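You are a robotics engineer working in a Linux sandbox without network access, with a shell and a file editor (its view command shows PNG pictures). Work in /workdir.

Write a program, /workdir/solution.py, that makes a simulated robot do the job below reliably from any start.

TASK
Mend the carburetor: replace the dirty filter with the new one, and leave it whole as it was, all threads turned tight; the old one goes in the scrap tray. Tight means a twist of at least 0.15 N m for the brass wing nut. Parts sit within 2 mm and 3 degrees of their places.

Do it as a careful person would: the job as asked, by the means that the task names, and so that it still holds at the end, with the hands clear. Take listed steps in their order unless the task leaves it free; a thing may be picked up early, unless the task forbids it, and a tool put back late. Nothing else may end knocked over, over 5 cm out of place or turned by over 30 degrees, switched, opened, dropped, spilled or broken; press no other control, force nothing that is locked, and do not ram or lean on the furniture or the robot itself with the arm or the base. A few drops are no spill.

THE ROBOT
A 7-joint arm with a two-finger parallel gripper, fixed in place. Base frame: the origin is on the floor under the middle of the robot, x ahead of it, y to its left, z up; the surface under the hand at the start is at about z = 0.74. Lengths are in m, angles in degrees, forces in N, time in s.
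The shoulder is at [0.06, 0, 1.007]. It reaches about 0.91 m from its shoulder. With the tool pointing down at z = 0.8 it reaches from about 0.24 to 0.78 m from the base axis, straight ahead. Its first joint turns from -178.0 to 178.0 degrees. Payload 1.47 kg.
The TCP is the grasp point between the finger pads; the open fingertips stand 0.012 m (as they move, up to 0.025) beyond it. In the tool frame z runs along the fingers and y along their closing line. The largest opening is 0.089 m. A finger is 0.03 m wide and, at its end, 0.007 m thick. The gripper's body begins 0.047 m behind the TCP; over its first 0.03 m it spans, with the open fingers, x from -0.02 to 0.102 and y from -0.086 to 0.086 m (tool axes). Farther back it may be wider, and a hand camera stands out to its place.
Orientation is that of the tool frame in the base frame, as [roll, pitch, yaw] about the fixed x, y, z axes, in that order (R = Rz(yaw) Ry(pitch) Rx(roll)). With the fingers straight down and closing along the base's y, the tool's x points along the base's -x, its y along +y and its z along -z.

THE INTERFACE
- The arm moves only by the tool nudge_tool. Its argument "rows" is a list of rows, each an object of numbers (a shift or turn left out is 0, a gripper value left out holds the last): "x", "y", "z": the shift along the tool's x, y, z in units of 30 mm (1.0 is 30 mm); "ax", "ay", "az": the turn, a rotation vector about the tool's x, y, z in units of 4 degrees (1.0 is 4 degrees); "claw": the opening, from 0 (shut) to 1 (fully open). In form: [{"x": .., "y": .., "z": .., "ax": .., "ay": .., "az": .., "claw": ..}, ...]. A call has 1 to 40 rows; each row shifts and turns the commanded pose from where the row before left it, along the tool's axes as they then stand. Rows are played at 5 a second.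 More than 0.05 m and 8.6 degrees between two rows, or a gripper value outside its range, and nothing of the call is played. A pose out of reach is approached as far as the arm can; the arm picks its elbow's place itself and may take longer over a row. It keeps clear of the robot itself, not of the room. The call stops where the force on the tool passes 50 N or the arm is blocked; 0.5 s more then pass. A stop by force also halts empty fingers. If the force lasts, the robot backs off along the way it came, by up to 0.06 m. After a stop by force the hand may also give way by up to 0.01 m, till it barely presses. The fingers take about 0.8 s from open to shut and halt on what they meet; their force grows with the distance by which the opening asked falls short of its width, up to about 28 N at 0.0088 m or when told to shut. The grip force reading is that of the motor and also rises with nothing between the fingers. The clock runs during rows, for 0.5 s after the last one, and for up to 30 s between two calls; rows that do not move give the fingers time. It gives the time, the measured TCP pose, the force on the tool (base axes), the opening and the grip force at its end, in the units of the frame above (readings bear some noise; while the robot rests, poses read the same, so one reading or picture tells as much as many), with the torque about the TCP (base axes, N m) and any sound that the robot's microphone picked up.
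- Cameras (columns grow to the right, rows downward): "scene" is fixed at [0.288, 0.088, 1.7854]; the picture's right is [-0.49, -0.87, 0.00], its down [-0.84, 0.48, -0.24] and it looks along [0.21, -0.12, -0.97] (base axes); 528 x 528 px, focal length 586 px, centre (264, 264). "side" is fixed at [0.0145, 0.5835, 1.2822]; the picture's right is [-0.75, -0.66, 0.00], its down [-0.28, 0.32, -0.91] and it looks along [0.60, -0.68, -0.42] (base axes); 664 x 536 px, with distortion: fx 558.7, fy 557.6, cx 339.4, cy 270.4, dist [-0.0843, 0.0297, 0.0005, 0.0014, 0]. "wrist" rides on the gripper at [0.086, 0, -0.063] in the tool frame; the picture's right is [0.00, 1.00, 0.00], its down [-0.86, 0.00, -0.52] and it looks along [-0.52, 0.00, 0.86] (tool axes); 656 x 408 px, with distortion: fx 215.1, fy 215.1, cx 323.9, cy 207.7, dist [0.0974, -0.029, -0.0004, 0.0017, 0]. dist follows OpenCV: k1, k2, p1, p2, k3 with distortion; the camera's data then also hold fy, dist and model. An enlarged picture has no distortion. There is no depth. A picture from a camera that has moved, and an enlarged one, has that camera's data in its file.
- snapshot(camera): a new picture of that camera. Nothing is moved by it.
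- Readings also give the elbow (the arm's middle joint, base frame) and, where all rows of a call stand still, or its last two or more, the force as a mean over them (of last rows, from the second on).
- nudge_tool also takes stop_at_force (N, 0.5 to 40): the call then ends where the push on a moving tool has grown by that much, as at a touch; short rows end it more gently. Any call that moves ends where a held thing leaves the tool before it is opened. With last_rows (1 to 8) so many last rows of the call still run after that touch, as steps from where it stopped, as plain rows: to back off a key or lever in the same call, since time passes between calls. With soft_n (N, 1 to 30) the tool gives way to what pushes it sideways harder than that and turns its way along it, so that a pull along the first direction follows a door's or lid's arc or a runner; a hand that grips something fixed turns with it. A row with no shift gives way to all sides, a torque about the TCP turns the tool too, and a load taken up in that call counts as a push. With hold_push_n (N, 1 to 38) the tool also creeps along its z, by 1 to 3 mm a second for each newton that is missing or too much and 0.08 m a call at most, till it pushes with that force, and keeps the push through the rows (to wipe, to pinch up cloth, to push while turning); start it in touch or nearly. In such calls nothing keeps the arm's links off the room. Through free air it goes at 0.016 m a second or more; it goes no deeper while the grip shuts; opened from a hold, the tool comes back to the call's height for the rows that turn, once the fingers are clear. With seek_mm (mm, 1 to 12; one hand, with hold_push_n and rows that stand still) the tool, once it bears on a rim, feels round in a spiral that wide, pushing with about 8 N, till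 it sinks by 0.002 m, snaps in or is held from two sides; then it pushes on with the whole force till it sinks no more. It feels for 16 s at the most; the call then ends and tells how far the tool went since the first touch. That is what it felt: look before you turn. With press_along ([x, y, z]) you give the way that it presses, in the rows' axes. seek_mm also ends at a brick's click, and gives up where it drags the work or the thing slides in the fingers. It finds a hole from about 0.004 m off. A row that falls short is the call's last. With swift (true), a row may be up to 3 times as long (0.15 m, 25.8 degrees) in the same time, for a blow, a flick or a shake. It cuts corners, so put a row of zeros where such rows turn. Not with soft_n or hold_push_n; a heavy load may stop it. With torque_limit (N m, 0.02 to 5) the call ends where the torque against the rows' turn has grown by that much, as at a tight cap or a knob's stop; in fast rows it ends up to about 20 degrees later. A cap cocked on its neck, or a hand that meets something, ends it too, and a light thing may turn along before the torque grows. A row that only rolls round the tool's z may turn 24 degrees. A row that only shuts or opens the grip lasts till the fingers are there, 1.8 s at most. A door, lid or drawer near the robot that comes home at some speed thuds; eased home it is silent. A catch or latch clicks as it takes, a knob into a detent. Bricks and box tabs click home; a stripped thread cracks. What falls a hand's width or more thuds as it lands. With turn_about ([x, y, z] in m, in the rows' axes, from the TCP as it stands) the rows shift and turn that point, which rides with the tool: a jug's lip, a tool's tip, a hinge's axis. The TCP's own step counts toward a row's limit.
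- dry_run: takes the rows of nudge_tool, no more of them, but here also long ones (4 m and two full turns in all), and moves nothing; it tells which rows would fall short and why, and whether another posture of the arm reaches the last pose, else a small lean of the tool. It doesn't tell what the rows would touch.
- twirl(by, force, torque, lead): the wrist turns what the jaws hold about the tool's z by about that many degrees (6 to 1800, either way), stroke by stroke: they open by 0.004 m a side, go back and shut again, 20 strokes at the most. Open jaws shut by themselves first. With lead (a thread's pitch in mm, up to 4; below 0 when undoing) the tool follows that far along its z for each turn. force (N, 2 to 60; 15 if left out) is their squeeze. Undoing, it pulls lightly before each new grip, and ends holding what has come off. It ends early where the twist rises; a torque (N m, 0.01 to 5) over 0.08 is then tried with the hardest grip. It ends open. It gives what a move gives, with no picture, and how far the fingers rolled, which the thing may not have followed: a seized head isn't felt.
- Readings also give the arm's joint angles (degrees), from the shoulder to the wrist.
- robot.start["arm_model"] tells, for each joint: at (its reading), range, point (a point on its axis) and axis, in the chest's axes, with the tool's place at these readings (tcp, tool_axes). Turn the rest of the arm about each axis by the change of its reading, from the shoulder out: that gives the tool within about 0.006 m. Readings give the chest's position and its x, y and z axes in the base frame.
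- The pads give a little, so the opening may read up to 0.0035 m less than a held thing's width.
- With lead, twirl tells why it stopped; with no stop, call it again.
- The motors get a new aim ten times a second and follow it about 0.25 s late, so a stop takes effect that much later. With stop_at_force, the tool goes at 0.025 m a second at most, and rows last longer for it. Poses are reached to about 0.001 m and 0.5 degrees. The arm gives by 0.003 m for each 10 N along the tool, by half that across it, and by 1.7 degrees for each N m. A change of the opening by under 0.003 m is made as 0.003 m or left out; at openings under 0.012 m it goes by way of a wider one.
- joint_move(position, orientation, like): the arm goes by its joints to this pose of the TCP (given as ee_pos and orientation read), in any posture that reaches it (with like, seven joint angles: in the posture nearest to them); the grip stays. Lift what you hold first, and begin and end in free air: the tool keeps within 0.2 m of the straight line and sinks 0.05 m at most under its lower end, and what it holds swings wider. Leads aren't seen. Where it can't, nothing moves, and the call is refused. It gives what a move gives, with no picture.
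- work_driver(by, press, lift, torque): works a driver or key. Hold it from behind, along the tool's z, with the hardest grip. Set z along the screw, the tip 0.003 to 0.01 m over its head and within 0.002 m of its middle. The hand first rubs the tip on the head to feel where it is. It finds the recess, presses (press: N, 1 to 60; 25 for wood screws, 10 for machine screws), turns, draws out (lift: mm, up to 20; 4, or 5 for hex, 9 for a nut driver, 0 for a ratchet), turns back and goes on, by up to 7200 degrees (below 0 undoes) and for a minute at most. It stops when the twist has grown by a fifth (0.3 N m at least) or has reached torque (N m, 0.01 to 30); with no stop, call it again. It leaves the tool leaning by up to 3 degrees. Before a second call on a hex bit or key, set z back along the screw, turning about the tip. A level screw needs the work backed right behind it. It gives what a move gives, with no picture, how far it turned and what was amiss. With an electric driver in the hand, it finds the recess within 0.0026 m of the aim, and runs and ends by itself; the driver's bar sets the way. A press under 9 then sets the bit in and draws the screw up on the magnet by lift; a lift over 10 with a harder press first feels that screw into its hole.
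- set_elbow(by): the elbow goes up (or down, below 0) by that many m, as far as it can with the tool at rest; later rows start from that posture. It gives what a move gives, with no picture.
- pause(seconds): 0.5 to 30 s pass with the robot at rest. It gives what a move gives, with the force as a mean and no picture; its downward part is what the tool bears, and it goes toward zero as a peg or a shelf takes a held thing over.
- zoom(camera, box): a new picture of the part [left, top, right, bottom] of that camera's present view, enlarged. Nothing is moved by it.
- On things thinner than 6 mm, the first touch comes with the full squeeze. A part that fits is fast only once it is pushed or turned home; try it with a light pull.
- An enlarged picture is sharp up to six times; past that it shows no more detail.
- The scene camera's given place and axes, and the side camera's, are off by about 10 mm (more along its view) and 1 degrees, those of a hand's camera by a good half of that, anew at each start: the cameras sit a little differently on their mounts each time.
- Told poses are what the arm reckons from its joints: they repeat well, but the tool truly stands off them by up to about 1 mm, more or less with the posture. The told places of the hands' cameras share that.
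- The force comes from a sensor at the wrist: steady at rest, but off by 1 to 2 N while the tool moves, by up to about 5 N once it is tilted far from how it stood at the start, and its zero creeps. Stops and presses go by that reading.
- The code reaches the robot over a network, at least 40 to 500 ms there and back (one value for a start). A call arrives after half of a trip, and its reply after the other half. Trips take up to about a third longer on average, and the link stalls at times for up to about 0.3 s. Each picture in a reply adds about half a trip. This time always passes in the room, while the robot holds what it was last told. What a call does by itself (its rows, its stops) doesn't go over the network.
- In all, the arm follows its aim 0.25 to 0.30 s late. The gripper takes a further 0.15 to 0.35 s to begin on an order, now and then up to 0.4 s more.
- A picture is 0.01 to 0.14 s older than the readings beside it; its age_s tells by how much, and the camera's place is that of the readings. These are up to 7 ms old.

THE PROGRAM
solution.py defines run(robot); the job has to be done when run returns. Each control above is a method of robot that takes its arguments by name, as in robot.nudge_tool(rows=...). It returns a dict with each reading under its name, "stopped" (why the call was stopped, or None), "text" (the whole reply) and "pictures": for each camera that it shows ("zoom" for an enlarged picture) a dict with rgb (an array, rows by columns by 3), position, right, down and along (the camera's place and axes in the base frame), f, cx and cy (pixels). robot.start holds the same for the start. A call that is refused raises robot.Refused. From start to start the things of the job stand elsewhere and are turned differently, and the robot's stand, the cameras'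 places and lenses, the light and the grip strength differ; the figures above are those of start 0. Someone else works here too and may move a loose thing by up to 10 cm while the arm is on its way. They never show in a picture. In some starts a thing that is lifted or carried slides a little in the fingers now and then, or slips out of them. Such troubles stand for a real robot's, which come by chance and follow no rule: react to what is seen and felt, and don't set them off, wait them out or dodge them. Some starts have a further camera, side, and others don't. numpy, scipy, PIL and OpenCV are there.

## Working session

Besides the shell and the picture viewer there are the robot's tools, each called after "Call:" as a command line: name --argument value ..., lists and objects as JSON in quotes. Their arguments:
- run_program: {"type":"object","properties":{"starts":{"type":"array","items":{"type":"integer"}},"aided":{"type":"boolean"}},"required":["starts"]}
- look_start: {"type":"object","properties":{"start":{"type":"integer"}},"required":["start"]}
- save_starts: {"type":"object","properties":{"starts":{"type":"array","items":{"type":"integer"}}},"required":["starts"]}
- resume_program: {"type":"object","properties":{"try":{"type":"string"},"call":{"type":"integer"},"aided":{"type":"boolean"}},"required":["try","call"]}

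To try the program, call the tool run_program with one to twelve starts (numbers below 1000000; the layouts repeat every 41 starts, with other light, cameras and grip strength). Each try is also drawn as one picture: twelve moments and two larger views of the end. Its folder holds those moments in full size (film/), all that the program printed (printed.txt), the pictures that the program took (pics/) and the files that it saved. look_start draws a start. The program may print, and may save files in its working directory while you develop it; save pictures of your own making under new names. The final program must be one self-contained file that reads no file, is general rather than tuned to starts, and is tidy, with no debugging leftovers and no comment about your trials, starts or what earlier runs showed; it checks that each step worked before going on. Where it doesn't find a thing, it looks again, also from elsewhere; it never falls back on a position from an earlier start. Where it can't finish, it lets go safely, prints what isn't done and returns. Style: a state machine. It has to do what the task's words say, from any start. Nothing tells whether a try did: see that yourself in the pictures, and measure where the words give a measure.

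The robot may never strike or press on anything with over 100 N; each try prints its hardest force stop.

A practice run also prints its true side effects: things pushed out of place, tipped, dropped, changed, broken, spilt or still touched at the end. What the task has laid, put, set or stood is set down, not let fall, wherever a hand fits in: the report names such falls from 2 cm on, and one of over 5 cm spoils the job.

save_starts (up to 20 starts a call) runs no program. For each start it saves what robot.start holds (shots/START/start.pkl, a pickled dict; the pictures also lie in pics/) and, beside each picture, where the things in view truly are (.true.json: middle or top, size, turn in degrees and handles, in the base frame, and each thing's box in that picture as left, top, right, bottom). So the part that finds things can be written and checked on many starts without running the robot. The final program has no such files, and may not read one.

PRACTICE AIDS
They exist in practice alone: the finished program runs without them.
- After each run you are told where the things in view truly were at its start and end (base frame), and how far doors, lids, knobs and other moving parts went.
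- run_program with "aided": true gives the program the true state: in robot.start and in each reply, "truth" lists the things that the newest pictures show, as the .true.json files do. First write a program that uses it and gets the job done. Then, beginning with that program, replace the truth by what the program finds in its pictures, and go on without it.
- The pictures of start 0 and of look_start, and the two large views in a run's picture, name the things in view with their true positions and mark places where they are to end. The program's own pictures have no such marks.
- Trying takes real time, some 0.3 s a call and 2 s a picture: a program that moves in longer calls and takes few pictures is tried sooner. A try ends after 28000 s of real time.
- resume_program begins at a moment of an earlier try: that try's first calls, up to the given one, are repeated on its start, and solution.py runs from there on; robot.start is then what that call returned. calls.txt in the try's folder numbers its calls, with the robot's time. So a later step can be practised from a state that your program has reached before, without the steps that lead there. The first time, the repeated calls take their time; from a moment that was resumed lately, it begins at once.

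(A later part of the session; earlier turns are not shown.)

Call:
run_program --starts '[8,10,11,12,13,14,15,16,17,18]' --aided true

```text
start 8: the program ran to its end; ended at 887 s after 571 calls; force stops 0; side effects: none; picture: runs/023_start8/film.png
truly, at the start (base frame, m): new filter middle [0.467, 0.234, 0.762], turned -108.0 degrees; air cleaner cover middle [0.64, 0.12, 0.886], turned -90.0 degrees; brass wing nut middle [0.64, 0.12, 0.905], turned -90.0 degrees; dirty filter middle [0.64, 0.12, 0.858], turned -90.0 degrees; scrap tray top [0.64, -0.14, 0.744], turned -90.0 degrees
truly, at the end (base frame, m): new filter middle [0.641, 0.121, 0.858], turned -124.0 degrees; air cleaner cover middle [0.64, 0.121, 0.886], turned -89.0 degrees; brass wing nut middle [0.64, 0.12, 0.905], turned -85.0 degrees; dirty filter middle [0.641, -0.136, 0.766], turned -151.0 degrees; scrap tray top [0.64, -0.14, 0.744], turned -90.0 degrees; scrap tray middle [0.64, -0.14, 0.755], turned -90.0 degrees
Done: the new filter is in and the wing nut is tight (0.27 N m).

start 10: the program ran to its end; ended at 947 s after 544 calls; force stops 0; side effects: none; picture: runs/023_start10/film.png
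truly, at the start (base frame, m): new filter middle [0.544, 0.244, 0.762], turned -44.0 degrees; air cleaner cover middle [0.59, -0.03, 0.886], turned -90.0 degrees; brass wing nut middle [0.59, -0.03, 0.905], turned -90.0 degrees; dirty filter middle [0.59, -0.03, 0.858], turned -90.0 degrees; scrap tray top [0.59, -0.29, 0.744], turned -90.0 degrees
truly, at the end (base frame, m): new filter middle [0.591, -0.03, 0.858], turned -74.0 degrees; air cleaner cover middle [0.59, -0.03, 0.886], turned -90.0 degrees; brass wing nut middle [0.59, -0.03, 0.905], turned -109.0 degrees; dirty filter middle [0.591, -0.286, 0.766], turned -135.0 degrees; scrap tray top [0.59, -0.29, 0.744], turned -90.0 degrees; scrap tray middle [0.59, -0.29, 0.755], turned -90.0 degrees
Done: the new filter is in and the wing nut is tight (0.28 N m).

start 11: the program ran to its end; ended at 897 s after 558 calls; force stops 0; side effects: none; picture: runs/023_start11/film.png
truly, at the start (base frame, m): new filter middle [0.698, 0.258, 0.762], turned 66.0 degrees; air cleaner cover middle [0.69, 0.02, 0.886], turned -90.0 degrees; brass wing nut middle [0.69, 0.02, 0.905], turned -90.0 degrees; dirty filter middle [0.69, 0.02, 0.858], turned -90.0 degrees; scrap tray top [0.69, -0.24, 0.744], turned -90.0 degrees
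truly, at the end (base frame, m): new filter middle [0.691, 0.02, 0.858], turned 52.0 degrees; air cleaner cover middle [0.69, 0.02, 0.886], turned -90.0 degrees; brass wing nut middle [0.69, 0.02, 0.905], turned -81.0 degrees; dirty filter middle [0.691, -0.236, 0.766], turned -134.0 degrees; scrap tray top [0.69, -0.24, 0.744], turned -90.0 degrees
Done: the new filter is in and the wing nut is tight (0.28 N m).

start 12: the program ran to its end; ended at 924 s after 602 calls; force stops 0; side effects: none; picture: runs/023_start12/film.png
truly, at the start (base frame, m): new filter middle [0.533, 0.279, 0.762], turned -42.0 degrees; air cleaner cover middle [0.69, 0.02, 0.886], turned -90.0 degrees; brass wing nut middle [0.69, 0.02, 0.905], turned -90.0 degrees; dirty filter middle [0.69, 0.02, 0.858], turned -90.0 degrees; scrap tray top [0.69, -0.24, 0.744], turned -90.0 degrees; scrap tray middle [0.69, -0.24, 0.755], turned -90.0 degrees
truly, at the end (base frame, m): new filter middle [0.69, 0.02, 0.858], turned -70.0 degrees; air cleaner cover middle [0.691, 0.02, 0.886], turned -90.0 degrees; brass wing nut middle [0.69, 0.02, 0.905], turned -71.0 degrees; dirty filter middle [0.69, -0.236, 0.766], turned -131.0 degrees; scrap tray top [0.69, -0.24, 0.744], turned -90.0 degrees
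While putting the cover back: stopped in row 4: the held thing left the tool
Done: the new filter is in and the wing nut is tight (0.30 N m).

start 13: the program ran to its end; ended at 888 s after 574 calls; force stops 0; side effects: none; picture: runs/023_start13/film.png
truly, at the start (base frame, m): new filter middle [0.524, 0.317, 0.762], turned -135.0 degrees; air cleaner cover middle [0.59, 0.12, 0.886], turned -90.0 degrees; brass wing nut middle [0.59, 0.12, 0.905], turned -90.0 degrees; dirty filter middle [0.59, 0.12, 0.858], turned -90.0 degrees; scrap tray top [0.59, -0.14, 0.744], turned -90.0 degrees
truly, at the end (base frame, m): new filter middle [0.591, 0.121, 0.858], turned -156.0 degrees; air cleaner cover middle [0.59, 0.12, 0.886], turned -88.0 degrees; brass wing nut middle [0.59, 0.12, 0.905], turned -85.0 degrees; dirty filter middle [0.591, -0.14, 0.766], turned -149.0 degrees; scrap tray top [0.59, -0.14, 0.744], turned -90.0 degrees; scrap tray middle [0.59, -0.14, 0.755], turned -90.0 degrees
While putting the dirty filter in the scrap tray: the dirty filter does not stay where it was seen
Done: the new filter is in and the wing nut is tight (0.31 N m).

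start 14: the program ran to its end; ended at 850 s after 569 calls; force stops 0; side effects: none; picture: runs/023_start14/film.png
truly, at the start (base frame, m): new filter middle [0.674, 0.23, 0.762], turned -89.0 degrees; air cleaner cover middle [0.69, 0.02, 0.886], turned -90.0 degrees; brass wing nut middle [0.69, 0.02, 0.905], turned -90.0 degrees; dirty filter middle [0.69, 0.02, 0.858], turned -90.0 degrees; scrap tray top [0.69, -0.24, 0.744], turned -90.0 degrees
truly, at the end (base frame, m): new filter middle [0.69, 0.021, 0.858], turned -105.0 degrees; air cleaner cover middle [0.691, 0.02, 0.886], turned -90.0 degrees; brass wing nut middle [0.69, 0.02, 0.905], turned -84.0 degrees; dirty filter middle [0.691, -0.237, 0.766], turned -134.0 degrees; scrap tray top [0.69, -0.24, 0.744], turned -90.0 degrees
Done: the new filter is in and the wing nut is tight (0.29 N m).

start 15: the program ran to its end; ended at 856 s after 561 calls; force stops 0; side effects: none; picture: runs/023_start15/film.png
truly, at the start (base frame, m): new filter middle [0.635, 0.288, 0.762], turned -31.0 degrees; air cleaner cover middle [0.64, 0.07, 0.886], turned -90.0 degrees; brass wing nut middle [0.64, 0.07, 0.905], turned -90.0 degrees; dirty filter middle [0.64, 0.07, 0.858], turned -90.0 degrees; scrap tray top [0.64, -0.19, 0.744], turned -90.0 degrees
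truly, at the end (base frame, m): new filter middle [0.64, 0.071, 0.858], turned -49.0 degrees; air cleaner cover middle [0.641, 0.07, 0.886], turned -104.0 degrees; brass wing nut middle [0.64, 0.07, 0.905], turned -77.0 degrees; dirty filter middle [0.641, -0.187, 0.766], turned -133.0 degrees; scrap tray top [0.64, -0.19, 0.744], turned -90.0 degrees; scrap tray middle [0.64, -0.19, 0.755], turned -90.0 degrees
Done: the new filter is in and the wing nut is tight (0.30 N m).

start 16: the program ran to its end; ended at 1094 s after 646 calls; force stops 0; side effects: none; picture: runs/023_start16/film.png
truly, at the start (base frame, m): new filter middle [0.573, 0.356, 0.762], turned -163.0 degrees; air cleaner cover middle [0.69, 0.17, 0.886], turned -90.0 degrees; brass wing nut middle [0.69, 0.17, 0.905], turned -90.0 degrees; dirty filter middle [0.69, 0.17, 0.858], turned -90.0 degrees; scrap tray top [0.69, -0.09, 0.744], turned -90.0 degrees
truly, at the end (base frame, m): new filter middle [0.69, 0.17, 0.858], turned -172.0 degrees; air cleaner cover middle [0.69, 0.17, 0.886], turned -87.0 degrees; brass wing nut middle [0.69, 0.17, 0.905], turned -78.0 degrees; dirty filter middle [0.691, -0.086, 0.766], turned -150.0 degrees; scrap tray top [0.69, -0.09, 0.744], turned -90.0 degrees; scrap tray middle [0.69, -0.09, 0.755], turned -90.0 degrees
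While fitting the new filter: stopped in row 4: the held thing left the tool
While fitting the new filter: stopped in row 1: the held thing left the tool
Done: the new filter is in and the wing nut is tight (0.27 N m).

start 17: the program ran to its end; ended at 861 s after 575 calls; force stops 0; side effects: none; picture: runs/023_start17/film.png
truly, at the start (base frame, m): new filter middle [0.651, 0.207, 0.762], turned 9.0 degrees; air cleaner cover middle [0.64, 0.02, 0.886], turned -90.0 degrees; brass wing nut middle [0.64, 0.02, 0.905], turned -90.0 degrees; dirty filter middle [0.64, 0.02, 0.858], turned -90.0 degrees; scrap tray top [0.64, -0.24, 0.744], turned -90.0 degrees
truly, at the end (base frame, m): new filter middle [0.641, 0.021, 0.858], turned -8.0 degrees; air cleaner cover middle [0.64, 0.02, 0.886], turned -90.0 degrees; brass wing nut middle [0.64, 0.02, 0.905], turned -80.0 degrees; dirty filter middle [0.64, -0.236, 0.766], turned -135.0 degrees; scrap tray top [0.64, -0.24, 0.744], turned -90.0 degrees; scrap tray middle [0.64, -0.24, 0.755], turned -90.0 degrees
Done: the new filter is in and the wing nut is tight (0.37 N m).

start 18: the program ran to its end; ended at 1025 s after 570 calls; force stops 0; side effects: none; picture: runs/023_start18/film.png
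truly, at the start (base frame, m): new filter middle [0.524, 0.297, 0.762], turned -27.0 degrees; air cleaner cover middle [0.59, 0.12, 0.886], turned -90.0 degrees; brass wing nut middle [0.59, 0.12, 0.905], turned -90.0 degrees; dirty filter middle [0.59, 0.12, 0.858], turned -90.0 degrees; scrap tray top [0.59, -0.14, 0.744], turned -90.0 degrees; scrap tray middle [0.59, -0.14, 0.755], turned -90.0 degrees
truly, at the end (base frame, m): new filter middle [0.59, 0.12, 0.857], turned -57.0 degrees; air cleaner cover middle [0.59, 0.121, 0.886], turned -86.0 degrees; brass wing nut middle [0.59, 0.12, 0.904], turned -82.0 degrees; dirty filter middle [0.592, -0.135, 0.766], turned -149.0 degrees; scrap tray top [0.59, -0.14, 0.744], turned -90.0 degrees; scrap tray middle [0.59, -0.14, 0.755], turned -90.0 degrees
While putting the cover back: stopped in row 4: the held thing left the tool
Done: the new filter is in and the wing nut is tight (0.37 N m).
```

```bash
cd /workdir; ls; wc -l src/*; cat build.sh; ls runs | tail -30
```

```text
build.sh
debug.py
dev.py
ed.py
exp.py
exp2.py
joints.txt
lib.py
log.txt
montage.py
mounts.pkl
pics
runs
shots
solution.py
src
start0
t1.py
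t10.py
t11.py
t12.py
t2.py
t3.py
t4.py
t5.py
t6.py
t7.py
t8.py
t9.py
view
vm.py
   21 src/00_head.py
   80 src/10_geometry.py
  120 src/20_shapes.py
  128 src/25_hand.py
  310 src/30_view.py
  150 src/35_bench.py
  157 src/40_arm.py
  321 src/45_handler.py
  305 src/50_job.py
 1592 total
#!/bin/sh
cd /workdir; cat src/*.py "$@" > solution.py; python3 -c "import solution"
015_start1
015_start2
015_start3
015_start5
015_start7
016_start0
017_start0
018_start0
019_start2
020_start0
020_start3
020_start5
020_start6
020_start7
020_start9
021_start5
022_start0
022_start3
022_start5
022_start7
023_start10
023_start11
023_start12
023_start13
023_start14
023_start15
023_start16
023_start17
023_start18
023_start8
```

```bash
cd /workdir; cat src/00_head* src/10_geometry* src/20_shapes* src/25_hand*
```

```text
"""Replace the air filter of a carburetor with one arm and its wrist camera.

A state machine takes the wing nut, the cover and the dirty filter off, puts the
new filter in and builds the air cleaner up again. Parts are located by fitting
their outlines to pictures, on the bench as well as in the hand.
Lengths are in metres, angles in degrees and forces in newtons.
"""
import copy
from collections import Counter, namedtuple
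from functools import lru_cache

import cv2
import numpy as np
from scipy.optimize import least_squares
from scipy.spatial.transform import Rotation

UP = np.array([0.0, 0.0, 1.0])


class Setback(Exception):
    """A step did not work; it may be tried again after a new look."""


# ------------------------------------------------------------------ geometry

def unit(v):
    v = np.asarray(v, float)
    return v / np.maximum(np.linalg.norm(v, axis=-1, keepdims=True), 1e-12)


def flat(v):
    return np.asarray(v, float) * [1, 1, 0]


def at_height(point, z):
    return np.array([point[0], point[1], z], float)


def level(angle):
    """The horizontal unit vector at this bearing."""
    return np.array([np.cos(np.radians(angle)), np.sin(np.radians(angle)), 0.0])


def bearing(v):
    return float(np.degrees(np.arctan2(v[1], v[0])))


def wrap(angle, period=360):
    return (angle + period / 2) % period - period / 2


def turn(axis, angle):
    return Rotation.from_rotvec(unit(axis) * np.radians(angle)).as_matrix()


def angle_between(a, b):
    return float(np.degrees(np.arccos(np.clip(unit(a) @ unit(b), -1, 1))))


def swing(a, b):
    """The shortest rotation that takes direction a to direction b."""
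    axis = np.cross(a, b)
    return turn(axis, angle_between(a, b)) if np.linalg.norm(axis) > 1e-9 else np.eye(3)


class Pose:
    def __init__(self, p=(0, 0, 0), R=None):
        self.p = np.array(p, float)
        self.R = np.eye(3) if R is None else np.array(R, float)

    def __matmul__(self, other):
        return Pose(self.apply(other.p), self.R @ other.R)

    def apply(self, points):
        return np.asarray(points) @ self.R.T + self.p

    def inverse(self):
        return Pose(-self.R.T @ self.p, self.R.T)

    def shifted(self, by):
        return Pose(self.p + by, self.R)

    def twisted(self, twist):
        """Shifted and turned about its own origin by six numbers in outer axes."""
        return Pose(self.p + twist[:3], Rotation.from_rotvec(twist[3:]).as_matrix() @ self.R)

    def near(self, other, distance, angle):
        return (np.linalg.norm(self.p - other.p) < distance
                and np.degrees(Rotation.from_matrix(self.R.T @ other.R).magnitude()) < angle)

    @property
    def axis(self):
        return self.R[:, 2]

    @property
    def tilt(self):
        return angle_between(self.axis, UP)


def at_level(pose, other):
    return Pose(at_height(pose.p, other.p[2]), pose.R)


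# --------------------------------------------------------------------- parts

def circle(radius, height, count):
    return np.array([level(a) * radius + UP * height for a in np.linspace(0, 360, count, False)])


class Lathed:
    """A round part, given in millimetres about its own z axis.

    `rings` are its circular edges (radius, height), `solids` its body (inner radius,
    outer radius below, outer radius above, bottom, top), `face` a circle on its upper
    side that shows its `colour`, and `walls` are cylinders whose two contour lines
    count as edges (radius, bottom, top).
    """

    def __init__(self, name, colour, face, rings, solids, walls=()):
        self.name, self.colour = name, colour
        self.face = circle(*face, 12) / 1000
        self.solids = np.array(solids) / 1000
        self.walls = np.array(walls).reshape(-1, 3) / 1000
        self.points = np.vstack([circle(r, z, int(40 + 1.1 * r)) for r, z in rings]) / 1000
        self.tangents = unit(np.cross(UP, self.points))
        self.corners = np.vstack([circle(r, z, 18) for r, z in rings]) / 1000

    def contains(self, points):
        r, z = np.hypot(points[..., 0], points[..., 1]), points[..., 2]
        inside = np.zeros(r.shape, bool)
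        for inner, below, above, bottom, top in self.solids:
            outer = below + (above - below) * (z - bottom) / (top - bottom)
            inside |= (z > bottom) & (z < top) & (r < outer - 1e-4) & (r > inner + 1e-4 * np.sign(inner))
        return inside

    def distance(self, points):
        """Roughly how far the points are from the body; below zero inside it."""
        r, z = np.hypot(points[..., 0], points[..., 1]), points[..., 2]
        return np.min([np.max([r - max(below, above), (inner or -1) - r, bottom - z, z - top], 0)
                       for inner, below, above, bottom, top in self.solids], 0)

    def edges(self, eye):
        """The edge points and their tangents that can be seen from `eye`."""
        points, tangents = [self.points], [self.tangents]
        for radius, bottom, top in self.walls:
            half = np.degrees(np.arccos(min(1, radius / max(np.hypot(*eye[:2]), 1e-9))))
            heights = np.linspace(bottom, top, 10)[1:-1, None]
            for side in (-half, half):
                points.append(level(bearing(eye) + side) * radius + UP * heights)
                tangents.append(np.tile(UP, (len(heights), 1)))
        points, tangents = np.vstack(points), np.vstack(tangents)
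        depths = np.geomspace(0.0004, 0.06, 22)[:, None]
        hidden = self.contains(points[:, None] + unit(eye - points)[:, None] * depths).any(1)
        return points[~hidden], tangents[~hidden]

    def resting(self, R, point):
        """The pose, turned by R, in which the part's lowest corner is level with `point`."""
        return Pose(point - UP * (self.corners @ R[2]).min(), R)


class WingNut(Lathed):
    """The nut stands on z = 0 with its wings along x."""

    WING = np.array([(5.6, 1.4), (10.1, 2.8), (16, 8.3), (16.8, 13.8),
                     (14.2, 17), (9.9, 16.4), (5.6, 9)]) / 1000
    HALF_THICKNESS = 0.0014
    MIDDLE = UP * 0.007

    def __init__(self):
        super().__init__("wing nut", "brass", (5, 9), [(6.2, 9), (3.75, 9), (6.4, 0.2), (3.75, 0)],
                         [(3.2, 6.5, 6.5, 0, 9)], [(6.5, 0, 9)])
        points, tangents = [self.points], [self.tangents]
        self.lumps = [np.vstack([circle(0.0065, z, 18) for z in (0, 0.009)])]
        for side in (-1, 1):
            faces = [np.array([(side * x, y, z) for x, z in self.WING])
                     for y in (-self.HALF_THICKNESS, self.HALF_THICKNESS)]
            self.lumps.append(np.vstack(faces))
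            lines = [pair for face in faces for pair in zip(face, face[1:])]
            for a, b in lines + list(zip(*faces))[1:-1]:
                along = np.linspace(a, b, int(np.linalg.norm(b - a) / 0.0009) + 2)[1:-1]
                points.append(along)
                tangents.append(np.tile(unit(b - a), (len(along), 1)))
        self.points, self.tangents = np.vstack(points), np.vstack(tangents)
        self.corners = np.vstack(self.lumps)

    def contains(self, points):
        inside = np.abs(points[..., 1]) < self.HALF_THICKNESS - 1e-4
        x, z = np.abs(points[..., 0]), points[..., 2]
        for a, b in zip(self.WING, np.roll(self.WING, -1, 0)):
            way = unit(b - a)
            inside &= way[0] * (z - a[1]) - way[1] * (x - a[0]) > 1e-4
        return inside | super().contains(points)

    def distance(self, points):
        return np.linalg.norm(points - self.MIDDLE, axis=-1) - 0.02


# The origin of the cover and of the carburetor is the middle of the fitted cover's flat
# top; a filter's is the middle of its upper face.
COVER_RINGS = [(72.65, 0), (74.85, -2.5), (74.85, -7), (24, 0), (21, 2.5), (21, 11.9), (20, 13)]
COVER_SOLIDS = [(0, 75, 75, -7, -2.5), (0, 75, 72.6, -2.5, 0), (0, 24, 21, 0, 2.5),
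                (0, 21, 21, 2.5, 12), (0, 21, 20, 12, 13)]
FILTER_RINGS = [(68.8, 0), (70, -1.3), (70, -4), (51.7, 0), (51, -4), (51, -45), (70, -45)]
FILTER_SOLIDS = [(51.7, 70, 68.8, -1.3, 0), (51, 70, 70, -4, -1.3), (52, 68, 68, -41, -4),
                 (51, 70, 70, -45, -41)]

NUT = WingNut()
COVER = Lathed("cover", "grey", (50, 0), COVER_RINGS + [(3.5, 13)], COVER_SOLIDS)
DIRTY = Lathed("dirty filter", "black", (60, 0), FILTER_RINGS, FILTER_SOLIDS)
NEW = Lathed("new filter", "orange", (60, 0), FILTER_RINGS, FILTER_SOLIDS)
CLEANER = Lathed("air cleaner", "grey", (50, 0), COVER_RINGS + [(6.2, 22), (3.75, 22), (2, 21.1)],
                 COVER_SOLIDS + [(3.2, 6.5, 6.5, 13, 22)])
CARBURETOR = Lathed("carburetor", "grey", (50, -48), [(75, -43)],
                    [(0, 3, 3, -48, 21), (0, 75, 75, -55, -43), (0, 55, 55, -135, -55),
                     (0, 75, 75, -143, -133)])

COVER_ABOVE_BENCH = 0.143
FILTER_SEAT, NUT_SEAT, STUD_TOP = -0.003, 0.013, 0.021
TRAY_HALF, TRAY_RIM, TRAY_FLOOR = 0.095, 0.03, 0.004
CARD_HEIGHT = 0.28
PITCH = 0.001


# ---------------------------------------------------------------------- hand

FULL_OPENING = 0.089
SHOULDER = np.array([0.06, 0, 1.007])
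ARM_LENGTH, WRIST_LENGTH, WRIST_OFFSET = 0.642, 0.247, 0.076


def hand_down(point, heading):
    """The tool pointing down, with its camera side towards `heading`."""
    return Pose(point, np.column_stack([level(heading), level(heading - 90), -UP]))


def tip_reach(width):
    """How far the fingertips stand beyond the TCP at this opening."""
    return float(np.interp(width, [0, 0.012, 0.02, 0.04, 0.06, 0.075, 0.089],
                           [0.0241, 0.025, 0.025, 0.0239, 0.0208, 0.017, 0.012]))


def finger_boxes(width):
    """Both fingers as boxes (low corner, high corner) in the tool frame."""
    tip, gap = tip_reach(width), width / 2
    boxes = []
    for side in (-1, 1):
        for inner, outer, half, back, front in ((gap, gap + 0.008, 0.011, tip - 0.008, tip),
                                                (gap, gap + 0.008, 0.015, tip - 0.02, tip - 0.008),
                                                (gap, gap + 0.016, 0.015, tip - 0.05, tip - 0.02),
                                                (gap - 0.002, gap + 0.04, 0.02, -0.05, tip - 0.05)):
            ys = sorted((side * inner, side * outer))
            boxes.append((np.array([-half, ys[0], back]), np.array([half, ys[1], front])))
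    return boxes


def box_points(boxes, spacing):
    return np.vstack([np.stack(np.meshgrid(*[np.linspace(a, b, int((b - a) / spacing) + 2)
                                             for a, b in zip(low, high)]), -1).reshape(-1, 3)
                      for low, high in boxes])


@lru_cache(maxsize=None)
def hand_points(width):
    """Points that fill the fingers, and points that fill the body, the camera and the wrist."""
    half = 0.042 + width / 2
    body = box_points([((-0.02, -half, -0.077), (0.02, half, -0.047)),
                       ((0.02, -0.025, -0.11), (0.102, 0.025, -0.047))], 0.025)
    wrist = [circle(0.045 if z > -0.17 else 0.065, z, 12) for z in np.arange(-0.08, -0.31, -0.04)]
    return box_points(finger_boxes(width), 0.02), np.vstack([body, *wrist])


def backed(tool, distance):
    return tool.shifted(-distance * tool.axis)


def lean_of(tool):
    return 180 - tool.tilt


def plumbed(tool):
    return Pose(tool.p, swing(tool.axis, -UP) @ tool.R)


def azimuth(point):
    return bearing(point - SHOULDER)


def wrist_angle(tool):
    """About where the last joint stands for this pose."""
    return wrap(azimuth(tool.p) - bearing(plumbed(tool).R[:, 0]))


def in_reach(tool):
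    away = backed(tool, WRIST_LENGTH).p - SHOULDER
    along = away @ tool.axis
    across = np.linalg.norm(away - along * tool.axis) - WRIST_OFFSET
    return 0.2 < np.hypot(along, across) < ARM_LENGTH


def within_reach(tool):
    """The pose, drawn towards the robot as far as the arm needs."""
    for _ in range(60):
        if in_reach(tool):
            break
        tool = tool.shifted(-0.005 * level(azimuth(tool.p)))
    return tool


Grip = namedtuple("Grip", "tool opening width cost")


def pinch(tip, closing, approach, width):
    """The tool pose whose fingertips, shut to `width`, stand at `tip`."""
    return Pose(tip - approach * tip_reach(width),
                np.column_stack([np.cross(closing, approach), closing, approach]))


def ring_grips(part, pose):
    """Ways to take the cover by its hub or a filter by its wall."""
    for heading in range(0, 360, 15):
        for lean in (0, -20, 20, -40, 40):
            way, cost = level(heading), abs(lean) / 20
            approach = turn(way, lean) @ -UP
            if part is COVER:
                tip = UP * (0.0025 + 0.011 * abs(np.sin(np.radians(lean))))
                yield Grip(pose @ pinch(tip, way, approach, 0.042), 0.062, 0.042, cost)
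            else:
                for closing in (way, -way):
                    tool = pinch(way * 0.0605 - UP * 0.025, closing, approach, 0.0195)
                    yield Grip(pose @ tool, 0.044, 0.0195, cost)


def nut_grips(pose):
    """Ways to take the nut across its hub or, if need be, from wing tip to wing tip."""
    floor = pose.apply(NUT.corners)[:, 2].min()
    for across, height, gap, width, extra in ((1, 0.004, 0.0015, 0.0127, 0), (0, 0.015, 0.0003, 0.032, 1.5)):
        if abs(pose.R[2, across]) > 0.5 or (across and pose.tilt > 135):
            continue
        for side in (-1, 1):
            for lean in (0, -15, 15, -30, 30, -45, 45):
                closing = side * unit(flat(pose.R[:, across]))
                approach = turn(closing, lean) @ -UP
                middle = pose.apply(UP * height)
                lowest = floor + gap + 0.011 * abs(np.sin(np.radians(lean)))
                tool = pinch(middle + approach * (lowest - middle[2]) / approach[2], closing, approach, width)
                camera_rises = tool.R[:, 0] @ pose.axis > 0
                beyond = max(0, angle_between(-approach, pose.axis) - (80 if camera_rises else 35))
                beyond *= pose.tilt < 135
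                yield Grip(tool, width + 0.018, width, extra + abs(lean) / 15 + beyond / 12)
```

```bash
cd /workdir; cat src/30_view* src/35_bench*
```

```text
# -------------------------------------------------------------------- vision

SURE = 0.38  # share of a part's edges that a picture has to show


class View:
    """One picture and its camera.

    `mount` corrects the camera's told place, `fingers` are boxes that hide things and
    `tint` is the bench's hue, against which colours are judged.
    """

    def __init__(self, picture, mount=None, fingers=(), tint=0.0):
        self.rgb = picture["rgb"]
        u, _, vt = np.linalg.svd(np.array([picture[k] for k in ("right", "down", "along")]).T)
        self.told = Pose(picture["position"], u @ vt)
        self.camera = self.told @ (mount or Pose())
        self.focal = np.array([picture["f"], picture.get("fy", picture["f"])])
        self.centre = np.array([picture["cx"], picture["cy"]]) - 0.5
        self.dist = picture.get("dist")
        self.size = np.array(self.rgb.shape[1::-1])
        self.fingers, self.tint = fingers, tint
        self._slopes = None

    def reduced(self, factor):
        if factor <= 1:
            return self
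        small = copy.copy(self)
        small.size = np.round(self.size / factor).astype(int)
        small.rgb = cv2.resize(self.rgb, tuple(small.size.tolist()), interpolation=cv2.INTER_AREA)
        scale = small.size / self.size
        small.focal, small.centre = self.focal * scale, (self.centre + 0.5) * scale - 0.5
        small._slopes = None
        return small

    def project(self, points, camera=None):
        camera = camera or self.camera
        local = (np.asarray(points) - camera.p) @ camera.R
        xy = local[..., :2] / np.maximum(local[..., 2:], 1e-3)
        if self.dist is not None:
            k1, k2, p1, p2, _ = self.dist
            x, y = xy[..., 0], xy[..., 1]
            r2 = np.minimum(x * x + y * y, 3.5)
            gain = 1 + k1 * r2 + k2 * r2 * r2
            xy = np.stack([x * gain + 2 * p1 * x * y + p2 * (r2 + 2 * x * x),
                           y * gain + 2 * p2 * x * y + p1 * (r2 + 2 * y * y)], -1)
        return xy * self.focal + self.centre

    def ray(self, pixel):
        """The direction in which a pixel of an enlarged picture looks."""
        return unit(self.camera.R @ np.append((pixel - self.centre) / self.focal, 1))

    def pixel_size(self, point):
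        return float((np.asarray(point) - self.camera.p) @ self.camera.axis / self.focal[0])

    def shows(self, points, margin=3):
        """Which points lie in the frame and are not behind a finger."""
        uv = self.project(points)
        seen = np.all((uv > margin) & (uv < self.size - margin), -1)
        for pose, low, high in self.fingers:
            eye, ends = pose.inverse().apply(self.camera.p), pose.inverse().apply(points)
            ray = ends - eye + 1e-12
            a, b = (low - eye) / ray, (high - eye) / ray
            enter, leave = np.minimum(a, b).max(-1), np.maximum(a, b).min(-1)
            seen &= ~((enter < leave) & (enter < 1) & (leave > 0))
        return seen

    def hue(self):
        """Per pixel, how much redder and how much yellower it is than the bench."""
        levels = np.log(cv2.GaussianBlur(self.rgb.astype(np.float32), (0, 0), 1.0) + 8)
        return levels[..., :2] - levels[..., 1:] - self.tint

    def mask(self, colour):
        red, yellow = np.moveaxis(self.hue(), -1, 0)
        warmth, brightness = red + yellow, self.rgb.mean(-1)
        grey = (warmth > -1.0) & (warmth < -0.16)
        return {"bench": (warmth > -0.16) & (warmth < 0.45) & (np.abs(red - yellow) < 0.25),
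                "grey": grey,
                "white": grey & (brightness > 120),
                "black": (warmth > -1.0) & (warmth < 0.3) & (brightness < np.where(grey, 150, 70)),
                "blue": warmth < -0.9,
                "orange": (red > 0.3) & (red > yellow - 0.3),
                "brass": (yellow > 0.15) & (yellow > 1.3 * red + 0.1)}[colour].astype(np.float32)

    @staticmethod
    def sample(image, uv):
        places = uv.astype(np.float32)
        return np.concatenate([cv2.remap(image, part[..., 0], part[..., 1], cv2.INTER_LINEAR)
                               for part in np.array_split(places, len(places) // 30000 + 1)])

    def edge_strength(self, uv, normals):
        """From 0 to 1: how clearly an edge runs across `normals` at the pixels `uv`."""
        if self._slopes is None:
            image = cv2.GaussianBlur(np.log(self.rgb.astype(np.float32) + 25), (0, 0), 1.0)
            self._slopes = [cv2.Sobel(image, -1, dx, 1 - dx, scale=0.125) for dx in (1, 0)]
        gx, gy = (self.sample(slope, uv) for slope in self._slopes)
        nx, ny = normals[..., :1], normals[..., 1:]
        across = np.linalg.norm(gx * nx + gy * ny, axis=-1)
        along = np.linalg.norm(gx * ny - gy * nx, axis=-1)
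        strength = np.maximum(across - 2 * along, 0)
        return strength / (strength + 0.025)


def model_edges(shape, pose, view):
    """The shape's visible edge points in its own frame, with pixels and normals."""
    points, tangents = shape.edges(pose.inverse().apply(view.camera.p))
    seen = view.shows(pose.apply(points))
    points, tangents = points[seen], tangents[seen]
    uv = view.project(pose.apply(points))
    run = unit(view.project(pose.apply(points + 1e-4 * tangents)) - uv)
    return points, uv, run[:, ::-1] * [1, -1]


def match_edges(view, uv, normals, spread):
    """For each model pixel, the offset to the likeliest edge and its weight."""
    steps = np.arange(-np.ceil(3 * spread) - 1, np.ceil(3 * spread) + 2)
    lines = uv[:, None] + steps[:, None] * normals[:, None]
    profile = view.edge_strength(lines, normals[:, None])
    left, mid, right = profile[:, :-2], profile[:, 1:-1], profile[:, 2:]
    peak = (mid >= left) & (mid > right)
    offset = steps[1:-1] + 0.5 * (left - right) / np.minimum(left - 2 * mid + right, -1e-6) * peak
    weight = peak * mid * np.exp(-0.5 * (offset / spread) ** 2)
    best = np.arange(len(uv)), weight.argmax(1)
    return offset[best], weight[best]


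def fit(shape, pose, views, sway, spread=0.0015, mount_sway=None):
    """Pull the shape's edges onto those in the views.

    `sway` holds how far each of the pose's six coordinates may plausibly be off
    (0 fixes it). With `mount_sway` the camera's mount is fitted too. Returns the
    pose and the share of the model's edges that the pictures support.
    """
    sway = np.concatenate([sway, np.zeros(6) if mount_sway is None else mount_sway])
    free = np.flatnonzero(sway)
    cameras = [view.camera for view in views]
    state, support = np.zeros(12), 0.0

    def placed(x, camera):
        return pose.twisted(x[:6]), camera @ Pose().twisted(x[6:])

    for step in range(14):
        rows, errors, weights = [], [], []
        for view, camera in zip(views, cameras):
            now, view.camera = placed(state, camera)
            points, uv, normals = model_edges(shape, now, view)
            if len(points) < 10:
                continue
            pixels = max(1.0, spread * 0.75 ** step / view.pixel_size(now.p))
            offset, weight = match_edges(view, uv, normals, pixels)
            slopes = []
            for i in free:
                moved, eye = placed(state + 1e-5 * np.eye(12)[i], camera)
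                slopes.append(((view.project(moved.apply(points), eye) - uv) * normals).sum(1))
            rows.append(np.array(slopes).T / 1e-5 / pixels)
            errors.append(offset / pixels)
            weights.append(weight)
        if not rows:
            return pose, 0.0
        J, error, weight = np.vstack(rows), np.concatenate(errors), np.concatenate(weights)
        prior = 4 / sway[free] ** 2
        state[free] += np.linalg.solve(J.T * weight @ J + np.diag(prior),
                                       J.T @ (weight * error) - prior * state[free])
        support = float(weight.mean())
    for view, camera in zip(views, cameras):
        view.camera = placed(state, camera)[1]
    return pose.twisted(state[:6]), support


def grid(reach, step):
    ticks = np.arange(-np.ceil(reach / step), np.ceil(reach / step) + 1) * step
    return np.stack([*np.meshgrid(ticks, ticks), np.zeros((len(ticks),) * 2)], -1).reshape(-1, 3)


def search(shape, guesses, view, reach, step, sway, allowed=None, keep=3):
    """The best fit among the guesses, each shifted level by up to `reach`, and its support."""
    coarse = view.reduced(step / 1.3 / view.pixel_size(guesses[0].p))
    colour = coarse.mask(shape.colour)
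    shifts = grid(reach, step)
    leads = []
    for guess in guesses:
        likely = shifts if allowed is None else shifts[allowed(guess.p + shifts)]
        if len(likely) > 1000:
            share = coarse.sample(colour, coarse.project(guess.apply(shape.face) + likely[:, None]))
            likely = likely[share.mean(1) > 0.5]
        points, tangents = shape.edges(guess.inverse().apply(view.camera.p))
        picked = np.flatnonzero(view.shows(guess.apply(points)) | (reach > 0.05))
        if not len(likely) or len(picked) < 20:
            continue
        picked = picked[np.linspace(0, len(picked) - 1, 130).astype(int)]
        points = guess.apply(points[picked]) + likely[:, None]
        uv = coarse.project(points)
        run = unit(coarse.project(points + 1e-4 * tangents[picked] @ guess.R.T) - uv)
        scores = coarse.edge_strength(uv, run[..., ::-1] * [1, -1]).mean(1)
        for _ in range(keep if reach > 0.05 else 1):
            best = scores.argmax()
            leads.append((scores[best], guess.shifted(likely[best])))
            scores[np.linalg.norm(likely - likely[best], axis=1) < 0.03] = 0
    leads.sort(key=lambda lead: -lead[0])
    fits = [fit(shape, pose, [view], sway, step) for _, pose in leads[:keep]]
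    return max(fits, key=lambda found: found[1], default=(None, 0.0))


def shows_colour(shape, pose, view):
    face = pose.apply(shape.face)
    face = face[view.shows(face)]
    return len(face) > 3 and view.sample(view.mask(shape.colour), view.project(face[None])).mean() > 0.3


def brass_spots(view, distance):
    """The patches of brass, with any glare on them, that could be the nut at this distance: (centre, mask) each."""
    pixel = distance / view.focal[0]
    size = max(1, int(0.0012 / pixel))
    mask = view.mask("brass").astype(np.uint8)
    light = view.rgb[..., :2].mean(-1)
    _, labels, stats, _ = cv2.connectedComponentsWithStats((light > max(180, 0.85 * light.max())).astype(np.uint8))
    for label in np.flatnonzero((stats[:, 4] * pixel ** 2 < 2e-4) & (stats[:, 4] * pixel ** 2 > 5e-6)):
        glare = (labels == label).astype(np.uint8)
        halo = cv2.dilate(glare, np.ones((7, 7)))
        if mask[halo > glare].mean() > 0.35:
            mask |= cv2.dilate(glare, np.ones((3, 3)))
    mask = cv2.morphologyEx(mask, cv2.MORPH_OPEN, np.ones((size, size)))
    joined = cv2.dilate(mask, np.ones((3 * size, 3 * size)))
    count, labels, stats, _ = cv2.connectedComponentsWithStats(joined)
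    spots = []
    for label in range(1, count):
        if stats[label, 2:4].max() * pixel < 0.07 and stats[label, 4] * pixel ** 2 > 4e-5:
            patch = (labels == label) & (mask > 0)
            if patch.sum() * pixel ** 2 > 3e-5:
                spots.append((np.argwhere(patch).mean(0)[::-1], patch))
    return spots


def silhouette(pose, view):
    canvas = np.zeros(view.size[::-1], np.uint8)
    for lump in NUT.lumps:
        outline = np.round(view.project(pose.apply(lump)) * 8).astype(np.int32)
        cv2.fillConvexPoly(canvas, cv2.convexHull(outline), 1, shift=3)
    return canvas


def overlap(pose, view, patch):
    """How well the nut's outline in this pose covers the patch, from 0 to 1."""
    drawn = silhouette(pose, view)
    common = float(patch[drawn > 0].sum())
    return common / (float(drawn.sum()) + float(patch.sum()) - common)


def nut_poses(view, centre, patch, floor):
    """Ways to lie on height `floor` whose outlines match the patch."""
    small = view.reduced(0.0006 / view.pixel_size(at_height(view.camera.p, floor)))
    wanted = cv2.resize(patch.astype(np.float32), tuple(small.size.tolist()), interpolation=cv2.INTER_AREA)

    def lying(R, pixel):
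        ray, height = view.ray(pixel), NUT.resting(R, UP * floor).apply(NUT.MIDDLE)[2]
        return Pose(view.camera.p + ray * (height - view.camera.p[2]) / ray[2] - R @ NUT.MIDDLE, R)

    def rated(R):
        drawn = np.argwhere(silhouette(lying(R, centre), small))
        off = (drawn.mean(0)[::-1] + 0.5) * view.size / small.size - 0.5 - centre if len(drawn) else 0
        pose = lying(R, centre - off)
        return overlap(pose, small, wanted), pose

    def improved(entry):
        for angle in (8, 4, 2):
            turns = [turn(axis, sign * angle) for axis in np.eye(3) for sign in (-1, 1)]
            for _ in range(2):
                entry = max([entry] + [rated(R @ entry[1].R) for R in turns], key=lambda e: e[0])
        return entry[1]

    def ranked(ups, step):
        return sorted((rated(turn(UP, yaw) @ swing(up, UP + 1e-6)) for up in ups for yaw in range(0, 360, step)),
                      key=lambda entry: -entry[0])

    stable = [ranked([up], 4)[0][1] for up in (UP, -UP, level(74), level(106))]
    leaning = ranked([turn(level(a), tilt)[:, 2] for tilt in range(25, 156, 26) for a in range(0, 180, 20)], 15)
    return stable, [improved(entry) for entry in leaning[:6]]


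def calibrate(views, rough):
    """The camera's mount and the cleaner's pose, from pictures of it taken all round."""
    sightings = []
    for view in views:
        guesses = [rough.shifted(UP * dz) for dz in np.arange(-0.015, 0.016, 0.005)]
        pose, support = search(CLEANER, guesses, view, 0.028, 0.002, [0.01] * 3 + [0] * 3)
        if support > 0.3:
            sightings.append((view, pose.p))
    if len(sightings) < len(views) - 1:
        raise Setback("the air cleaner does not show in the close pictures")
    height = np.median([point[2] for _, point in sightings])

    def misfit(x):
        errors = [x[2:5] / 0.008, x[5:] / 0.015]
        for view, point in sightings:
            wanted = (view.told @ Pose().twisted(x[2:])).inverse().apply(at_height(x, height))
            seen = view.camera.inverse().apply(point)
            errors += [(wanted[:2] * seen[2] / wanted[2] - seen[:2]) / 0.0002, (wanted - seen)[2:] / 0.001]
        return np.concatenate(errors)

    x = least_squares(misfit, np.append(rough.p[:2], np.zeros(6)), loss="soft_l1").x
    for view in views:
        view.camera = view.told @ Pose().twisted(x[2:])
    pose = Pose(at_height(x, height))
    for spread in (0.0012, 0.0006):
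        pose, support = fit(CLEANER, pose, views, [0.003, 0.003, 0, 0, 0, 0], spread, [0.003] * 3 + [0.01] * 3)
    if support < SURE:
        raise Setback("the pictures of the air cleaner do not agree")
    return views[0].told.inverse() @ views[0].camera, pose


# --------------------------------------------------------------------- bench

class Bench:
    """What stands where. `seat` is the fitted cover's pose, `parts` the last known poses."""

    CELL, SPAN = 0.004, 0.7

    def __init__(self, seat):
        self.seat = seat
        self.height = seat.p[2] - COVER_ABOVE_BENCH
        self.parts = {COVER: seat, DIRTY: seat.shifted(UP * FILTER_SEAT), NUT: seat.shifted(UP * NUT_SEAT)}
        self.tray = None
        cells = grid(self.SPAN, self.CELL) + at_height(seat.p, self.height)
        self.cells = cells.reshape(int(np.sqrt(len(cells))), -1, 3)
        self.room = np.zeros(self.cells.shape[:2], np.float32)
        self.card = np.ones(self.cells.shape[:2], np.float32)

    def plan(self, view, colour, above=0.0):
        """Where the colour shows, as a map of the plane that lies `above` the bench."""
        points = self.cells + UP * above
        return view.sample(view.mask(colour), view.project(points)) * view.shows(points)

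    def lookup(self, chart, points):
        index = np.round((points - self.cells[0, 0])[..., :2] / self.CELL).astype(int)
        index = np.clip(index, 0, len(chart) - 1)
        return chart[index[..., 1], index[..., 0]]

    def chart(self, view):
        """Map the bare bench, and the instruction card that leans back behind the job."""
        def depth(mask):
            return cv2.distanceTransform(mask.astype(np.uint8), cv2.DIST_L2, 5) * self.CELL

        bare = (self.plan(view, "bench") > 0.5).astype(np.uint8)
        self.room = depth(cv2.morphologyEx(bare, cv2.MORPH_CLOSE, np.ones((3, 3))))
        rays = self.cells - view.camera.p
        at_cover = view.camera.p + rays * (self.seat.p[2] - view.camera.p[2]) / rays[..., 2:]
        white = ((self.plan(view, "white") > 0.5) & (self.off_axis(at_cover) > 0.085)
                 & (self.off_axis(self.cells) < 0.55)).astype(np.uint8)
        white = cv2.morphologyEx(white, cv2.MORPH_OPEN, np.ones((3, 3)))
        card = np.zeros_like(white)
        for outline in cv2.findContours(white, cv2.RETR_EXTERNAL, cv2.CHAIN_APPROX_SIMPLE)[0]:
            if cv2.contourArea(outline) * self.CELL ** 2 > 0.012:
                cv2.fillConvexPoly(card, cv2.convexHull(outline), 1)
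        self.card = np.minimum(depth(1 - card), 1) - depth(card)

    def find_tray(self, view):
        """Fit a square to the tray's blue; true if there is one. What is hidden counts as neither."""
        blue, bare = self.plan(view, "blue", TRAY_RIM), self.plan(view, "bench", TRAY_RIM)
        around = grid(1.7 * TRAY_HALF, self.CELL)
        best, tray = 0.15, None
        for yaw in range(0, 90, 2):
            outward = np.abs(around @ turn(UP, yaw)).max(1).reshape(int(np.sqrt(len(around))), -1) - TRAY_HALF
            inside = np.clip(0.5 - outward / self.CELL, 0, 1)
            border = (outward < 0.025) - inside
            score = (cv2.filter2D(blue - bare, -1, inside) - cv2.filter2D(blue, -1, 2 * border)) / inside.sum()
            if self.tray:
                score -= 0.1 * np.linalg.norm(self.cells - self.tray.p, axis=-1)
                score -= 0.0003 * abs(wrap(yaw - bearing(self.tray.R[:, 0]), 90))
            if score.max() > best:
                best, tray = score.max(), Pose(self.cells.reshape(-1, 3)[score.argmax()], turn(UP, yaw))
        self.tray = tray or self.tray
        return tray is not None

    def off_axis(self, points):
        return np.linalg.norm(flat(points - self.seat.p), axis=-1)

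    def in_bounds(self, points):
        """Whether the points are near the job, where no wall or card is in the hand's way."""
        return (self.off_axis(points) < 0.43) & (self.lookup(self.card, points) > -0.005)

    def outside_tray(self, points):
        """How far the points lie outside the tray's rim, seen from above."""
        if self.tray is None:
            return np.ones(np.shape(points)[:-1])
        return np.abs(self.tray.inverse().apply(points)[..., :2]).max(-1) - TRAY_HALF

    def floor(self, points):
        return self.height + TRAY_FLOOR * (self.outside_tray(points) < 0)

    def distance(self, points, skip=None):
        """Roughly how far each point is from the things on the bench, leaving one part out."""
        rise = points[..., 2] - self.height
        gaps = [CARBURETOR.distance(points - self.seat.p),
                np.maximum(np.abs(self.outside_tray(points) + 0.003) - 0.003, rise - TRAY_RIM),
                np.maximum(self.lookup(self.card, points) + 0.3 * rise, rise - CARD_HEIGHT)]
        gaps += [part.distance(pose.inverse().apply(points))
                 for part, pose in self.parts.items() if part is not skip]
        return np.min(gaps, 0)

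    def clearance(self, tool, width, skip=None):
        """The least gap round the hand; its fingers may come close to the floor and to `skip`."""
        fingers, body = (tool.apply(points) for points in hand_points(round(width, 3)))
        return min(self.distance(fingers, skip).min() + 0.005, self.distance(body).min(),
                   body[:, 2].min() - self.height)

    def hit(self, eye, ray, skip):
        """Where a ray first meets a thing or the floor."""
        points = eye + ray * np.arange(0.03, 1.2, 0.001)[:, None]
        met = (self.distance(points, skip) < 0) | (points[:, 2] < self.floor(points))
        return points[met.argmax() if met.any() else -1]

    def supported(self, nut, eye):
        """One picture leaves the nut's distance vague: slide it along the ray to the stud or floor."""
        points = nut.p + unit(nut.apply(NUT.MIDDLE) - eye) * np.arange(-0.008, 0.008, 0.0002)[:, None]
        rise = points[:, 2] - self.seat.p[2]
        on_stud = self.off_axis(points) + (rise < NUT_SEAT - 0.002) + (rise > STUD_TOP + 0.002) + (nut.tilt > 12)
        on_floor = np.abs(points[:, 2] + (NUT.corners @ nut.R[2]).min() - self.floor(points))
        for misfit in (on_stud, on_floor):
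            if misfit.min() < 0.002:
                return Pose(points[misfit.argmin()], nut.R)
        return nut

    def spots(self, part):
        """Free places to put a part, best first: roomy, and not far from the carburetor."""
        cells = self.cells[::5, ::5].reshape(-1, 3)
        room = np.minimum(self.lookup(self.room, cells), self.outside_tray(cells))
        for other, pose in self.parts.items():
            if other is not part:
                room = np.minimum(room, np.linalg.norm(flat(cells - pose.p), axis=1) - 0.075)
        room -= np.abs(part.corners[:, 0]).max()
        span = np.linalg.norm(flat(cells - SHOULDER), axis=1)
        usable = (room > 0.01) & (self.off_axis(cells) > (0.22 if part is NUT else 0.175)) & (span > 0.28) & (span < 0.62)
        merit = np.minimum(room, 0.09 if part is NUT else 0.04) - 0.4 * self.off_axis(cells)
        return cells[usable][np.argsort(-merit[usable])]

    def rule_out(self, spot):
        self.room = np.minimum(self.room, np.linalg.norm(flat(self.cells - spot), axis=-1) - 0.05)

    def stands_free(self, part):
        """Whether the part stands upright on the bare bench."""
        corners = self.parts[part].apply(part.corners)
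        return (self.parts[part].tilt < (10 if part is NUT else 4) and corners[:, 2].min() < self.height + 0.006
                and self.outside_tray(corners).min() > -0.004 and self.off_axis(corners).min() > 0.075)

    def lies_in_tray(self, part):
        corners = self.parts[part].apply(part.corners)
        return (self.parts[part].tilt < 4 and corners[:, 2].min() < self.height + TRAY_FLOOR + 0.006
                and self.outside_tray(corners).max() < 0.004)

    def nut_on_stud(self):
        middle = self.parts[NUT].apply(NUT.MIDDLE)
        return self.off_axis(middle) < 0.004 and middle[2] > self.seat.p[2] + NUT_SEAT

    def sits(self, part, height, play, sideways=0.0022, tilt=2):
        """Whether the part is on the carburetor's axis, within `play` of `height` above the seat."""
        pose = self.parts[part]
        return (self.off_axis(pose.p) < sideways and pose.tilt < tilt
                and abs(pose.p[2] - self.seat.p[2] - height) < play)
```

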